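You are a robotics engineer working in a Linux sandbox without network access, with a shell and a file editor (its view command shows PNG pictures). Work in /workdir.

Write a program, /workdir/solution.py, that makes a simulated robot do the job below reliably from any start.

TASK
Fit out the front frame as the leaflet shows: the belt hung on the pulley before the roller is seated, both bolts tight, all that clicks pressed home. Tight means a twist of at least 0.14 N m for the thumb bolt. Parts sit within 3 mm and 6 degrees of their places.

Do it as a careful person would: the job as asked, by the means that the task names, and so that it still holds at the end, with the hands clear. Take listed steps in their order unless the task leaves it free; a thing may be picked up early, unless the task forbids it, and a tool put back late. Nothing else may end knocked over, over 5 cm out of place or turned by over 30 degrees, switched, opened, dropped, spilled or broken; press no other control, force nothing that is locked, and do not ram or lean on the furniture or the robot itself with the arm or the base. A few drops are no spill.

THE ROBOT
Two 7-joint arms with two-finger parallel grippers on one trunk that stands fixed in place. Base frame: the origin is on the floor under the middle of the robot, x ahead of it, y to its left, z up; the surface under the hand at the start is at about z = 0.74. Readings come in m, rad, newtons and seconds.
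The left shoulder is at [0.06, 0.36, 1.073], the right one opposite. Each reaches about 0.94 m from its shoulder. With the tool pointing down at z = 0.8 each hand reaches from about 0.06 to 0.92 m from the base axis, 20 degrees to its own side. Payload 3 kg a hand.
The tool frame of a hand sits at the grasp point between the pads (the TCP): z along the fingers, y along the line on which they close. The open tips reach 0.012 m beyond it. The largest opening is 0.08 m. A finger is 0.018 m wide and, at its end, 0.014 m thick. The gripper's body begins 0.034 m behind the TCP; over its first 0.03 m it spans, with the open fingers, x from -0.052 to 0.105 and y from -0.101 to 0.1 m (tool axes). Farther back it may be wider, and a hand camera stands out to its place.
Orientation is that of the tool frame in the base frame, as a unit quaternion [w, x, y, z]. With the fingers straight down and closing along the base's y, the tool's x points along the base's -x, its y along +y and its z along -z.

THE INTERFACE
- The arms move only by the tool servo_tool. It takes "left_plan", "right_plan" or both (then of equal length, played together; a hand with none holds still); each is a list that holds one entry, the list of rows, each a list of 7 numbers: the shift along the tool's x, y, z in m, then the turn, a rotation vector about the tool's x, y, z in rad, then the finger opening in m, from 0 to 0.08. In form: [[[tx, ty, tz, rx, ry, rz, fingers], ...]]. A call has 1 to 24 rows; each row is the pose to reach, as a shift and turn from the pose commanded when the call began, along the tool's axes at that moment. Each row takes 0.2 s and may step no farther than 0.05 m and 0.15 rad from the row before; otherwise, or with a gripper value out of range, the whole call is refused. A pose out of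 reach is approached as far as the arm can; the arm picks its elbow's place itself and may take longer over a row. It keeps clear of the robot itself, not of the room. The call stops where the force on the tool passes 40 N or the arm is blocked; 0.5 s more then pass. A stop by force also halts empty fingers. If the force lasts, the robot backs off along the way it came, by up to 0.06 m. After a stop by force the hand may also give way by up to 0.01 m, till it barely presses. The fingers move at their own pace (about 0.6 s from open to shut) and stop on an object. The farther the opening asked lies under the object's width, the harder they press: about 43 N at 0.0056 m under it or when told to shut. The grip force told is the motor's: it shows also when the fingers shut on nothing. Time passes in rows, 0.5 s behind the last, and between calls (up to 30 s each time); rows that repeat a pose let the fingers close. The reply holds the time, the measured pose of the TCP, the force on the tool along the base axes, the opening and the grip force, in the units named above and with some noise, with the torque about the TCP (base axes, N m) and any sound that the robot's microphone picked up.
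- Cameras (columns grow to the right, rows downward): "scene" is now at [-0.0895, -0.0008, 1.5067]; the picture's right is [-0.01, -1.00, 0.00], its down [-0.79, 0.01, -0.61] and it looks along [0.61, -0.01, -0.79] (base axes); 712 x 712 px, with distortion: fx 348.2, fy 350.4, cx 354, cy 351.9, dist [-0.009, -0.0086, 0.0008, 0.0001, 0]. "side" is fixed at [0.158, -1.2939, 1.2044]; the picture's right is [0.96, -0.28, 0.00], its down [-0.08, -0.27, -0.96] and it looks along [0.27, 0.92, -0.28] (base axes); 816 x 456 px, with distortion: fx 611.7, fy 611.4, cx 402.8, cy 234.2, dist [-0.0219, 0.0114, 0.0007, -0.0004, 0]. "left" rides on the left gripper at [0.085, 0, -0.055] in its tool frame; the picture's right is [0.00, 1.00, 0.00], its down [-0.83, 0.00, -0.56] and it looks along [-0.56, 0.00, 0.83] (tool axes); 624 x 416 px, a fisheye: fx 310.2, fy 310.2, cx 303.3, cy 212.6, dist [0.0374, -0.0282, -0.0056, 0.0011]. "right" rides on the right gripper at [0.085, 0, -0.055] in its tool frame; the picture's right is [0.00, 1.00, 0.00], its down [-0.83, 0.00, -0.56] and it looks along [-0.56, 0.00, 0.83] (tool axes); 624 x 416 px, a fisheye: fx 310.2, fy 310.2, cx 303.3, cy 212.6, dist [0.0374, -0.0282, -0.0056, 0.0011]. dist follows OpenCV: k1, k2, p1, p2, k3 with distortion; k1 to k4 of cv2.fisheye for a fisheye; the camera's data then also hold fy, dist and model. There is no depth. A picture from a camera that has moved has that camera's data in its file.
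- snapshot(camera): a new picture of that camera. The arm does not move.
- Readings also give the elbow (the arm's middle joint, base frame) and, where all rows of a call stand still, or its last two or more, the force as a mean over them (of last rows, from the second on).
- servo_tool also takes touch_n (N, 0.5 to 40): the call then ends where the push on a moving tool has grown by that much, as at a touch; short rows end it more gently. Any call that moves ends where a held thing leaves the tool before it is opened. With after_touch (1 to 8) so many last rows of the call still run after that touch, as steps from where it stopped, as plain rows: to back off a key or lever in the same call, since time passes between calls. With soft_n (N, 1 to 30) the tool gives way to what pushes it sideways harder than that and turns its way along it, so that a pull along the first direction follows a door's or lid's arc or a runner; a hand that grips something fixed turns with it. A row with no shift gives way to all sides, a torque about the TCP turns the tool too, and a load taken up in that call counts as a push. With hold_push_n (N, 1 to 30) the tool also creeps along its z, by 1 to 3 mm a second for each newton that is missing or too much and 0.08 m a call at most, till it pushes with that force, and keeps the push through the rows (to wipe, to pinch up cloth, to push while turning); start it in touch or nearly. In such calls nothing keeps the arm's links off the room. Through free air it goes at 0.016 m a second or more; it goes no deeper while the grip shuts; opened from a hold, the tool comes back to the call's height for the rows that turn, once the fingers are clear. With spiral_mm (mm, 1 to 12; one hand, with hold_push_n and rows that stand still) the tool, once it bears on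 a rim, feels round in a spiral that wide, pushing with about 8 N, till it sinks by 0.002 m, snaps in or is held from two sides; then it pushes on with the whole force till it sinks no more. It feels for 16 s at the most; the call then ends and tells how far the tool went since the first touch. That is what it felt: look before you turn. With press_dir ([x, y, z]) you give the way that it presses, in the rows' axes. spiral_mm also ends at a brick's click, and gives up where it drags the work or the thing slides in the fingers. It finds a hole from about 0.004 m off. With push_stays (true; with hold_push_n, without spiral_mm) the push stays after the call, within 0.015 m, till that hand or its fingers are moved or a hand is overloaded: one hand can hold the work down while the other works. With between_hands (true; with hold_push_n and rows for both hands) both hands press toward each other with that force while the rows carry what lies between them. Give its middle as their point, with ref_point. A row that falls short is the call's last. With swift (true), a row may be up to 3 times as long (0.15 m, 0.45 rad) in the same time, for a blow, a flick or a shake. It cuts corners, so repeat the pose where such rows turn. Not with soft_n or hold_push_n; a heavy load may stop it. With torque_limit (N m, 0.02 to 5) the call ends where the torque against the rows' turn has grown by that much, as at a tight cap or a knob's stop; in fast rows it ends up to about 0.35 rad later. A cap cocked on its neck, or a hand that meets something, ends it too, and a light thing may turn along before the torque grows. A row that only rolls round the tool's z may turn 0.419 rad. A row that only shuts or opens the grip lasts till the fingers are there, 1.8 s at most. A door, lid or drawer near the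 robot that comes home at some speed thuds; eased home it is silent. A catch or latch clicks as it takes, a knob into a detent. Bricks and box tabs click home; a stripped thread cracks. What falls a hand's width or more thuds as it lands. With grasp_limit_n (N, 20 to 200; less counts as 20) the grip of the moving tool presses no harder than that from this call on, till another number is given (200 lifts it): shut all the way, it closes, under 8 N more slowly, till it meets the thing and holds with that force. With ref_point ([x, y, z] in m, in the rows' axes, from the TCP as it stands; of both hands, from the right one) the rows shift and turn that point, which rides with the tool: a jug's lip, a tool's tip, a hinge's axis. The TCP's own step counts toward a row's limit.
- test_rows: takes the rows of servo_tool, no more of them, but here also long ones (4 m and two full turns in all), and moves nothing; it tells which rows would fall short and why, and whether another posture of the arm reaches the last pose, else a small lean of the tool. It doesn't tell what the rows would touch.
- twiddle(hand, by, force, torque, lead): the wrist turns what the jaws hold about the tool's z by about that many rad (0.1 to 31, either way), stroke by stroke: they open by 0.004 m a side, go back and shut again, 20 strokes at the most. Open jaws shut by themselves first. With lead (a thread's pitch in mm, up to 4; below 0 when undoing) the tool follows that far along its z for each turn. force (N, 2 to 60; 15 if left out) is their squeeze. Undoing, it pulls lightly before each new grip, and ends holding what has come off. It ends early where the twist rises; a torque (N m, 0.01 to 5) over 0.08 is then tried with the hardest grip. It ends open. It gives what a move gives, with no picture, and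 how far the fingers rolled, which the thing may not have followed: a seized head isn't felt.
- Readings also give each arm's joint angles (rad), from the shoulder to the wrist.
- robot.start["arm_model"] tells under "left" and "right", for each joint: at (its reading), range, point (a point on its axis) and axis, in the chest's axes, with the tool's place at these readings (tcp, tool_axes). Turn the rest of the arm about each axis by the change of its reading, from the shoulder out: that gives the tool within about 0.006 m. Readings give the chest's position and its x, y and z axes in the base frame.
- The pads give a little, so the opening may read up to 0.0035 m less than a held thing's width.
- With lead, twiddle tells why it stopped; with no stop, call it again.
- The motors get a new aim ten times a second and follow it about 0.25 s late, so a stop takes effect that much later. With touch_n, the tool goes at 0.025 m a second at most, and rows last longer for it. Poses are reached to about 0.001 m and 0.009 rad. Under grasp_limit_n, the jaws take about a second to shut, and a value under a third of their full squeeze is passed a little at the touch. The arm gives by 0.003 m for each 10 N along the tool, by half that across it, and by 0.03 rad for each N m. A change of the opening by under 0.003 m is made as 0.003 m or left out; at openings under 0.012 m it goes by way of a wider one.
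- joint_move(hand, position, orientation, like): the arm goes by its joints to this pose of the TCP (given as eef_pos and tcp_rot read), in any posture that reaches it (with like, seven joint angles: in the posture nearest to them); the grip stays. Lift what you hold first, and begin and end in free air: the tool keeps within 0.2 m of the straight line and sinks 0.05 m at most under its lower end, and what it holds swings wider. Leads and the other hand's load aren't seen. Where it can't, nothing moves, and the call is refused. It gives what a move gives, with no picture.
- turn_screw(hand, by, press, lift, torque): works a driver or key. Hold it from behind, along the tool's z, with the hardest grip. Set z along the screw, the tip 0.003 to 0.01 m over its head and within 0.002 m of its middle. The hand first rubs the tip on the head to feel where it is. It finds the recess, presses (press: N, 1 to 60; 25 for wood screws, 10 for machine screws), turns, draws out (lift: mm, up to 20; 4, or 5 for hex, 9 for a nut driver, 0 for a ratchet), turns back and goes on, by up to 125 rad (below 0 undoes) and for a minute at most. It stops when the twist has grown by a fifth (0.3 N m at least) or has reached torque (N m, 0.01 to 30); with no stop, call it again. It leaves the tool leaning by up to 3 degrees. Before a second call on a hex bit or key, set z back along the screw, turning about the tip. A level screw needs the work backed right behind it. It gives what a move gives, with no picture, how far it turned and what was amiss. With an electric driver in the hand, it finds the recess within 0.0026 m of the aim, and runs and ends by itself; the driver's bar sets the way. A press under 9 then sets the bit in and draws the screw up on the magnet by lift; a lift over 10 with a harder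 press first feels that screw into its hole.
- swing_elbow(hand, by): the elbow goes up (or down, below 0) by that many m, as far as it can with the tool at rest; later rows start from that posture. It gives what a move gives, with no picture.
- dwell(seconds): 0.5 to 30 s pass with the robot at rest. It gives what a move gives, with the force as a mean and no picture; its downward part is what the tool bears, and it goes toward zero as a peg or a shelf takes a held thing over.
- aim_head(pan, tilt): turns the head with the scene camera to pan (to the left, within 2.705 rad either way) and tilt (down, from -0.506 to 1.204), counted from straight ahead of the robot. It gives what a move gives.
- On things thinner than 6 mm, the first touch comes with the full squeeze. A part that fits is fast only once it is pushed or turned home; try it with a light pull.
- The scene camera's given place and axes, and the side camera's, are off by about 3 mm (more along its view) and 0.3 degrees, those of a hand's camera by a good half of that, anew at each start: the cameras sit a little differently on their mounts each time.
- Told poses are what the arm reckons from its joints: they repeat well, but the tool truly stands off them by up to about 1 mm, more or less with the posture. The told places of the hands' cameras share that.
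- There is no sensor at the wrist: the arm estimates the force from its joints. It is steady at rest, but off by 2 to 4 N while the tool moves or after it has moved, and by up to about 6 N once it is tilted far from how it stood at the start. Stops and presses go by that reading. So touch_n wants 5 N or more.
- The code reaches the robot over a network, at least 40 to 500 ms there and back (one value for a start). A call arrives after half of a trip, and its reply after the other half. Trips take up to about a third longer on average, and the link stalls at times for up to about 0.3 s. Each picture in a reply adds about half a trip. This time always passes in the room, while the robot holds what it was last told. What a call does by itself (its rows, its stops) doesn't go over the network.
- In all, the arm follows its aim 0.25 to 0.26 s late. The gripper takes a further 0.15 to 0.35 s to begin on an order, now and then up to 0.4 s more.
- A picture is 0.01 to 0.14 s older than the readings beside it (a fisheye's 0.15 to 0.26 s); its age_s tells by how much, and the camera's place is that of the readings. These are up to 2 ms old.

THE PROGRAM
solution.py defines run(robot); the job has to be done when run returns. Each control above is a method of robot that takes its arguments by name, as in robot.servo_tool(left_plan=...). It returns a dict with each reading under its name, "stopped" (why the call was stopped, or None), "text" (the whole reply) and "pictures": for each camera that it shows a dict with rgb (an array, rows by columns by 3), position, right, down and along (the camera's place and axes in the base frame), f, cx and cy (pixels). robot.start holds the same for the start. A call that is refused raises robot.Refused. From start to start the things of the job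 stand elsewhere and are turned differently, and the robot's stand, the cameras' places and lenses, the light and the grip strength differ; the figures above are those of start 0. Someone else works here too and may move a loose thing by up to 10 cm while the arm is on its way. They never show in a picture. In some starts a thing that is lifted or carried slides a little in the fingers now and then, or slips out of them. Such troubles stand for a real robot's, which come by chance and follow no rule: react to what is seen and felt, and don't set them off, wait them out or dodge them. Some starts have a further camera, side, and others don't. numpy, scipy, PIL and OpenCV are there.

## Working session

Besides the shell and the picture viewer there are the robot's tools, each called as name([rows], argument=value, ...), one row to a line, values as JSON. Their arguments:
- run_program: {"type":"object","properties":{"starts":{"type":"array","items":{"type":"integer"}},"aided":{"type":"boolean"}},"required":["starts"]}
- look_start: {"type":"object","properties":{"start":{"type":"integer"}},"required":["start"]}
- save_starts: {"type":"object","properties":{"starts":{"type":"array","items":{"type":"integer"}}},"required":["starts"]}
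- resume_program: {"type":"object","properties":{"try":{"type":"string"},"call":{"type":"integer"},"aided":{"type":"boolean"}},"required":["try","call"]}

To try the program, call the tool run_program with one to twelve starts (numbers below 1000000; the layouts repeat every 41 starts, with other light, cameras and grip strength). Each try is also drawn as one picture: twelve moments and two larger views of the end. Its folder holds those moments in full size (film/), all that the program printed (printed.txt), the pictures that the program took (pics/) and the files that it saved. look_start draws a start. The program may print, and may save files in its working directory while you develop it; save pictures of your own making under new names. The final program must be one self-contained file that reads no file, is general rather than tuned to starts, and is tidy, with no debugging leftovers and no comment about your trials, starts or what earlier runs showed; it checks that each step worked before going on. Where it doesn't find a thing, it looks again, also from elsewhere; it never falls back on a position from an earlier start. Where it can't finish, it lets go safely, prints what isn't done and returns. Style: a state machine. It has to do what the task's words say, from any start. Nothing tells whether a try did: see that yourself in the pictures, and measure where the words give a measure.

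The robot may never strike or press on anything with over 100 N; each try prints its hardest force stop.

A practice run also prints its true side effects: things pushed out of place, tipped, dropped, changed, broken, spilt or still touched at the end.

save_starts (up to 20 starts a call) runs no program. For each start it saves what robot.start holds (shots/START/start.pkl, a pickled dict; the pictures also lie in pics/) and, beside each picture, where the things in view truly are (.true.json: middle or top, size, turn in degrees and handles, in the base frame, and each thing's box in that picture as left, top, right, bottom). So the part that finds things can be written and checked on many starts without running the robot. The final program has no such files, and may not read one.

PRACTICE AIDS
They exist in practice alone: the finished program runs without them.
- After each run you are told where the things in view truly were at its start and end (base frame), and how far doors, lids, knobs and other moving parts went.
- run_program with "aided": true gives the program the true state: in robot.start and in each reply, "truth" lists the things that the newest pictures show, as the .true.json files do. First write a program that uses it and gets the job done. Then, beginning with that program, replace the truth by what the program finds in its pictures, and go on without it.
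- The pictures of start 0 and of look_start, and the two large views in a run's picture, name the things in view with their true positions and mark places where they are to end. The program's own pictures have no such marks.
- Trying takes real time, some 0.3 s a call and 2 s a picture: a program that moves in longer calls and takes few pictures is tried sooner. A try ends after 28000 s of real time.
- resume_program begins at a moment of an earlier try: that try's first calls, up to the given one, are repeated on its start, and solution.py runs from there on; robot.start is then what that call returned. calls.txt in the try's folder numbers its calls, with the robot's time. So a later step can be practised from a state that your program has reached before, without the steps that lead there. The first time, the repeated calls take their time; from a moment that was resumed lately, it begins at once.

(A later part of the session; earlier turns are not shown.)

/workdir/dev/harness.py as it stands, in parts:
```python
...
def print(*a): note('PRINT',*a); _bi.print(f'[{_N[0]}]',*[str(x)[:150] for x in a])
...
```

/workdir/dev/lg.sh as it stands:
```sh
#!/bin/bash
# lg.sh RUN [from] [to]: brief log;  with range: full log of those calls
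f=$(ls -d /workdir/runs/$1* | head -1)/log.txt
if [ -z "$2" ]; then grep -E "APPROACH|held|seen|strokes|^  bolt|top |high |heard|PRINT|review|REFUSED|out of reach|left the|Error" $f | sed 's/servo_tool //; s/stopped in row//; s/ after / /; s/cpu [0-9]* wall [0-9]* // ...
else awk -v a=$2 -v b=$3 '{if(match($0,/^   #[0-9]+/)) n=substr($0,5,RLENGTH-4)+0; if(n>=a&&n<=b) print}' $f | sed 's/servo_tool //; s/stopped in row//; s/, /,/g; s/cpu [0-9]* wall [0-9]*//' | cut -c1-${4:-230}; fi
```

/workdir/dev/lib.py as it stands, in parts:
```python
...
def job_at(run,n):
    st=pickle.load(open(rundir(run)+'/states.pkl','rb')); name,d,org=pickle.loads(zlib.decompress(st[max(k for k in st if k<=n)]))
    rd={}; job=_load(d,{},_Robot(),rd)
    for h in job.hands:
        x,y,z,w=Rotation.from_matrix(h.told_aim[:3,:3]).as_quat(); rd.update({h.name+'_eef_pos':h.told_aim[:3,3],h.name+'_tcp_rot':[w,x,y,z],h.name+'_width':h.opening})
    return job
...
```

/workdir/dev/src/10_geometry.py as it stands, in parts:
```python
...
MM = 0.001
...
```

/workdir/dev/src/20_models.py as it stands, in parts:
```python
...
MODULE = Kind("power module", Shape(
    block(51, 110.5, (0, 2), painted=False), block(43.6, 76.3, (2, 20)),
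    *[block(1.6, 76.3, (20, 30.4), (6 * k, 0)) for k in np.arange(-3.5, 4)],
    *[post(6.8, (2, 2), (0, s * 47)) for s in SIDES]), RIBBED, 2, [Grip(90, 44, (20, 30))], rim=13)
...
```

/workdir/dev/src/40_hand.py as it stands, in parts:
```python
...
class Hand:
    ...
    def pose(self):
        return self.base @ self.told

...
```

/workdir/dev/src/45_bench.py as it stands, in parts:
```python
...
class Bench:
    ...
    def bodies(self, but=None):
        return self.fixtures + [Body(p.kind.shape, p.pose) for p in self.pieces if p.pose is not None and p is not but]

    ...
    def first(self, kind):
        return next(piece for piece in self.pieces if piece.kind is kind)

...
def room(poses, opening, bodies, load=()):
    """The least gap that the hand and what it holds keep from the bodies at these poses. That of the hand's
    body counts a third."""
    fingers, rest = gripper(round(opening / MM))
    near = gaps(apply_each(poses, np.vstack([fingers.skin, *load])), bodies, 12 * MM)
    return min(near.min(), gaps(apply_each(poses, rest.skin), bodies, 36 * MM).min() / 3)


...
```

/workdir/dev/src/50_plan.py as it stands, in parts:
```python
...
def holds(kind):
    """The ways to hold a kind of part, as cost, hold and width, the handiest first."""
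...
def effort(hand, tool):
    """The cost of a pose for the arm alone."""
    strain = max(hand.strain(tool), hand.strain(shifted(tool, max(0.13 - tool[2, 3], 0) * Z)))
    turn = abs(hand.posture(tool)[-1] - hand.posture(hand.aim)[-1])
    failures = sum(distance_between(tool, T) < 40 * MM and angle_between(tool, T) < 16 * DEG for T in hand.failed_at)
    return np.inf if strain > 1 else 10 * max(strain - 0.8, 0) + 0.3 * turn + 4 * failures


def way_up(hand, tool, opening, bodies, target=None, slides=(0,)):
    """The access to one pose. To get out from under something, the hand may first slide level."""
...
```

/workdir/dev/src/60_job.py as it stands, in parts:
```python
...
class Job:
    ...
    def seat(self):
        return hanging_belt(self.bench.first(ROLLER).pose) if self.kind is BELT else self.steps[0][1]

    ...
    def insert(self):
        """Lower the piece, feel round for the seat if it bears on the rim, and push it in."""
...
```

```bash
cd /workdir/dev; for s in 3 5 9 11 12 14; do echo "-- $s"; awk '/== CARRY belt/{p=1} /== (ADVANCE|SEARCH|RECOVER) belt/{if(p)exit} p' ../runs/018_start$s/log.txt | grep -E "held|touch_n|seen|TRUE ribbed|snapshot" | sed 's/servo_tool //; s/, /,/g; s/-0\.0\b/0/g' | cut -c1-130; grep -A8 "== INSPECT roller" ../runs/018_start$s/log.txt | grep -E "snapshot|TRUE ribbed" | head -2; done
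```

```text
-- 3
   #276 snapshot right  
      TRUE ribbed belt [-196.0,-244.0,74.0] yaw 2.00 tilt 89 [0.743,0.884]
held 1.72 0.54 [2.4,-0.8,-0.8,-0.2,0.3,-0.8] 1.76 0.54 [2.0,-1.0,-1.3,-0.2,1.7,-0.8]
   #277 right rows=24 touch_n=8 t=731 p=[-147.1,-204.6,79.9] F=[-1,-2,0] w=2.0 g=45 
   #278 right rows=24 touch_n=8 t=737 p=[-128.5,-171.5,76.5] F=[-6,-1,-1] w=2.0 g=45 
   #279 right rows=3 touch_n=8 t=738 p=[-128.3,-170.9,76.7] F=[-6,0,0] w=2.0 g=45 
   #283 snapshot right  
      TRUE ribbed belt [-188.0,-164.0,59.0] yaw 180.00 tilt 90 [0.748,0.851]
  seen [-0.2,0.1,1.5,0,1.2,0.0] 1.79 0.74
   #297 snapshot right  
      TRUE ribbed belt [-60.0, -163.0, 60.0] yaw 0.00 tilt 90 [0.735, 0.865]
-- 5
   #283 snapshot right  
      TRUE ribbed belt [-195.0,-239.0,81.0] yaw 2.00 tilt 94 [0.753,0.89]
held 1.62 0.56 [-4.2,-0.5,-0.5,0,-2.5,0.3] 1.62 0.56 [-4.2,-0.5,-0.5,0,-2.5,0.3]
   #284 right rows=24 touch_n=8 t=751 p=[-146.9,-209.2,75.3] F=[-1,-2,-1] w=2.1 g=39 
   #285 right rows=24 touch_n=8 t=754 p=[-133.0,-194.0,74.6] F=[1,0,-1] w=2.1 g=38 stopped in row 14 (right hand): TOUCH
   #323 snapshot right  
      TRUE ribbed belt [-62.0, -190.0, 50.0] yaw 0.00 tilt 90 [0.722, 0.857]
-- 9
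   #508 snapshot right  
      TRUE ribbed belt [-198.0,-242.0,79.0] yaw 1.00 tilt 90 [0.751,0.888]
held 1.64 0.53 [-3.3,0.6,-1.0,-0.1,0.4,-0.2] 1.64 0.53 [-3.3,0.6,-1.0,-0.1,0.4,-0.2]
   #509 right rows=24 touch_n=8 t=1395 p=[-146.8,-207.9,74.9] F=[2,-1,1] w=2.5 g=27 
   #510 right rows=24 touch_n=8 t=1401 p=[-127.1,-175.8,72.4] F=[-2,1,2] w=2.5 g=27 
   #511 right rows=3 touch_n=8 t=1402 p=[-127.0,-175.7,72.3] F=[-2,1,2] w=2.5 g=27 
   #515 snapshot right  
      TRUE ribbed belt [-184.0,-162.0,60.0] yaw 2.00 tilt 91 [0.73,0.87]
  seen [2.8,0.2,-2.9,0,3.9,0.0] 1.69 0.72
   #529 snapshot right  
      TRUE ribbed belt [-57.0, -163.0, 61.0] yaw 1.00 tilt 90 [0.731, 0.871]
-- 11
   #325 snapshot right  
      TRUE ribbed belt [-197.0,-241.0,76.0] yaw 0.00 tilt 90 [0.757,0.876]
held 1.71 0.54 [-1.2,0.8,0.7,-0.1,0.6,-0.3] 1.71 0.54 [-1.2,0.8,0.7,-0.1,0.6,-0.3]
   #326 right rows=24 touch_n=8 t=865 p=[-144.7,-205.7,77.6] F=[-1,1,-3] w=2.4 g=30 
   #327 right rows=24 touch_n=8 t=871 p=[-124.9,-175.2,74.5] F=[-1,2,-3] w=2.4 g=29 
   #331 snapshot right  
      TRUE ribbed belt [-187.0,-163.0,59.0] yaw 0.00 tilt 90 [0.729,0.87]
  seen [0.4,-0.1,0.2,0,0.9,0.0] 1.74 0.74
   #345 snapshot right  
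      TRUE ribbed belt [-54.0, -167.0, 61.0] yaw -2.00 tilt 92 [0.732, 0.871]
-- 12
   #263 snapshot right  
      TRUE ribbed belt [-195.0,-241.0,75.0] yaw 0.00 tilt 90 [0.755,0.876]
held 1.72 0.55 [0.1,-0.6,1.8,-0.1,0,-0.3] 1.73 0.54 [-0.3,-0.7,1.6,-0.1,1.1,-0.4]
   #264 right rows=24 touch_n=8 t=730 p=[-145.7,-205.3,79.2] F=[0,-2,0] w=2.2 g=29 
   #265 right rows=24 touch_n=8 t=736 p=[-126.0,-174.6,76.8] F=[-4,-1,2] w=2.2 g=29 
   #269 snapshot right  
      TRUE ribbed belt [-216.0,-180.0,50.0] yaw -13.00 tilt 95 [0.721,0.86]
  seen [-2.2,0,-1.1,0,-8.0,0] 0.28 0.65
   #404 snapshot right  
      TRUE ribbed belt [-59.0, -189.0, 50.0] yaw 0.00 tilt 90 [0.729, 0.851]
-- 14
   #330 snapshot right  
      TRUE ribbed belt [-197.0,-243.0,79.0] yaw 1.00 tilt 90 [0.762,0.876]
held 1.65 0.51 [-1.5,-0.2,-1.3,-0.1,0.1,-0.3] 1.65 0.52 [-0.9,0,-0.8,-0.1,-2.0,-0.1]
   #331 right rows=24 touch_n=8 t=842 p=[-146.1,-204.8,76.8] F=[0,-2,-1] w=2.4 g=31 
   #332 right rows=24 touch_n=8 t=847 p=[-126.1,-173.9,73.5] F=[0,-2,-1] w=2.4 g=31 
   #336 snapshot right  
      TRUE ribbed belt [-187.0,-166.0,60.0] yaw 0.00 tilt 90 [0.739,0.86]
  seen [0.4,0.1,2.2,0,2.3,0.0] 1.79 0.75
   #350 snapshot right  
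      TRUE ribbed belt [-60.0, -165.0, 60.0] yaw 0.00 tilt 90 [0.74, 0.861]
```

```bash
cd /workdir/dev; cat > /tmp/a.py <<'EOF'
import sys,re; sys.path.insert(0,'/workdir/dev')
from lib import *
for run,n in (('018_start6',29),('018_start8',26)):
    job=job_at(run,n); p=job.bench.first(MODULE); b=job.bench.bodies(p)
    for cost,hold,w in holds(MODULE)[:3]:
        for h in job.hands[1:]:
            print(run,h.name,[(round(effort(h,T),1),round(room([T],w+6*MM,b)/MM,1)) for T in (p.pose@t@hold for t in MODULE.turns)],[(round(effort(h,T),1),round(room([T],w+4*MM,b)/MM,1),way_up(h,T,w+4*MM,b).cost) for T in (job.seat@t@hold for t in MODULE.turns)])
EOF
python /tmp/a.py | sed 's/np.float64//g'; f() { ./lg.sh $1 $2 $3 ${4:-150} | grep -v -E "TRUE|PRINT|registered"; echo; }; f 018_start7 241 247 190; f 018_start12 204 217 120;  f 018_start6 418 429 120
```

```text
018_start6 right [((0.9), (11.2)), ((2.6), (11.2))] [((0.2), (1.0), inf), (inf, (1.0), inf)]
018_start6 right [(inf, (9.5)), (inf, (12.0))] [((0.2), (1.5), (3.4320343135653215)), (inf, (0.5), inf)]
018_start6 right [((0.4), (9.3)), (inf, (9.5))] [((0.2), (0.5), inf), (inf, (1.5), (3.4320343135653215))]
018_start8 right [((1.5), (10.0)), (inf, (10.0))] [((0.5), (1.0), inf), (inf, (1.0), inf)]
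018_start8 right [(inf, (10.9)), (inf, (9.0))] [((0.5), (1.5), (3.4320343135653215)), (inf, (0.5), inf)]
018_start8 right [((0.6), (9.0)), (inf, (10.9))] [((0.5), (0.5), inf), (inf, (1.5), (3.4320343135653215))]
   #241 right rows=17 t=702 p=[-240.8,144.4,94.9] F=[-1,2,-2] w=79.8 g=0 
   #242 snapshot right  
  seen [0.6,0.2,0.0,0.0,-0.0,0.2] 1.71 0.92
== GRASP switch after #242 try 4 
   #243 right rows=24 touch_n=8 t=708 p=[-222.8,144.9,27.3] F=[-1,2,-2] w=79.8 g=0 
   #244 right rows=6 touch_n=8 t=710 p=[-216.0,145.0,25.4] F=[0,1,-3] w=79.8 g=0 
   #245 right rows=6 t=712 p=[-216.4,145.5,25.7] F=[-2,1,-2] w=53.6 g=4  2 (right hand): the force on the tool passed its limit at 52 N (the readings are from after the stop); the commanded 
== RECOVER switch after #245 try 4 
== CHOOSE wheel after #245 try 0 
== APPROACH wheel after #245 try 1  | left cost 0.39 piece [-59.9,404.9,4.3,0.0,-0.0,-1.7] hold [-0.0,0.0,53.0,0.0,-0.0,0.0] open 30.00 way 2 
   #246 right rows=24 t=713 p=[-215.2,129.4,46.3] F=[-8,-24,7] w=18.5 g=45  4 (right hand): the force on the tool passed its limit at 42 N (the readings are from after the stop); the command
== RECOVER wheel after #246 try 1 
   #247 left rows=5 t=715 p=[-0.5,655.5,352.6] F=[1,-1,-1] w=79.8 g=0 

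   #204 right rows=6 t=561 p=[-80.2,-275.7,48.6] F=[0,-2,0] w=62.3 g=29 
== CARRY hood after #204 try 1 
   #205 right rows=16 t=565 p=[40.2,-242.9,105.6] F=[-1,-2,1] w=62.3 g=29 
   #206 snapshot right  
held 1.27 0.78 [2.7,0.9,3.5,-0.2,-1.6,0.5] 1.42 0.54 [-0.5,0.3,1.7,0.1,6.0,-0.4]
== INSERT hood after #206 try 1 
   #207 right rows=4 t=568 p=[39.2,-247.2,100.4] F=[0,0,1] w=62.3 g=29 
   #208 right rows=18 touch_n=8 t=571 p=[39.6,-247.9,79.2] F=[0,-2,2] w=62.3 g=29  14 (right hand): TOUCH
  high 4.43
   #209 right rows=23 touch_n=27 t=575 p=[39.6,-248.0,78.9] F=[-1,-1,3] w=62.3 g=29  13 (right hand): TOUCH
  high 4.13
== RELEASE hood after #209 try 1 
   #210 right rows=5 t=577 p=[39.6,-247.9,78.3] F=[0,-2,1] w=70.3 g=0 
   #211 right rows=9 t=579 p=[39.1,-247.9,128.4] F=[0,-2,1] w=70.3 g=0 
== INSPECT hood after #211 try 1 
   #212 right rows=8 t=582 p=[39.2,-247.9,128.3] F=[0,-2,1] w=80.0 g=0 
   #213 snapshot right  
  seen [0.9,-1.2,0.0,-0.0,-0.0,-2.6] 1.21 0.98
== PRESS hood after #213 try 1 
   #214 right rows=15 t=587 p=[40.3,-240.5,114.3] F=[-1,-2,0] w=0.0 g=21 
   #215 right rows=18 touch_n=8 t=590 p=[40.3,-240.8,95.6] F=[0,-1,0] w=0.0 g=20  13 (right hand): TOUCH
  top 5.56
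   #216 right rows=23 touch_n=27 t=594 p=[40.4,-241.1,95.4] F=[-2,-2,3] w=0.0 g=21  14 (right hand): TOUCH
   #217 right rows=23 touch_n=35 t=598 p=[42.1,-240.8,95.6] F=[0,-2,4] w=0.2 g=0  17 (right hand): the force on the tool
  top 5.56

   #418 left rows=4 t=1300 p=[100.5,202.8,103.1] F=[1,2,-1] w=27.4 g=9 
   #419 left rows=13 touch_n=8 t=1302 p=[100.7,202.0,93.2] F=[1,1,0] w=27.4 g=9  9 (left hand): TOUCH
  high 5.32
   #420 left rows=23 touch_n=27 t=1308 p=[101.0,202.8,83.3] F=[-4,8,23] w=27.4 g=9 
  high -4.58
== RELEASE bumper after #420 try 1 
   #421 left rows=5 t=1310 p=[101.6,202.8,83.2] F=[0,2,1] w=35.3 g=0 
   #422 left rows=9 t=1313 p=[100.3,202.4,123.8] F=[2,1,0] w=35.3 g=0 
== INSPECT bumper after #422 try 1 
   #423 left rows=8 t=1316 p=[100.3,202.4,123.7] F=[2,1,0] w=80.0 g=0 
   #424 snapshot left  
  seen [-0.2,0.5,-0.0,-0.0,-0.0,0.0] 1.22 1.00
== PRESS bumper after #424 try 1 
   #425 left rows=8 t=1319 p=[100.4,198.4,114.5] F=[1,2,1] w=0.0 g=22 
   #426 left rows=12 touch_n=8 t=1321 p=[101.1,197.7,114.1] F=[2,1,2] w=0.0 g=22  4 (left hand): TOUCH
  top 12.56
   #427 left rows=23 touch_n=27 t=1325 p=[102.7,196.4,113.8] F=[0,1,1] w=0.0 g=22  16 (left hand): TOUCH
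   #428 left rows=23 touch_n=35 t=1329 p=[103.3,196.1,113.5] F=[0,1,5] w=0.0 g=22  18 (left hand): TOUCH
  top 11.96
   #429 left rows=4 t=1331 p=[102.1,196.3,152.8] F=[-2,1,-1] w=0.0 g=22 
== CHOOSE bumper after #429 try 1 
== APPROACH bumper after #429 try 2  | left cost 0.00 piece [100.0,198.0,82.0,0.0,0.0,0.0] hold [-0.0,0.0,14.5,0.0,-0.0,
```

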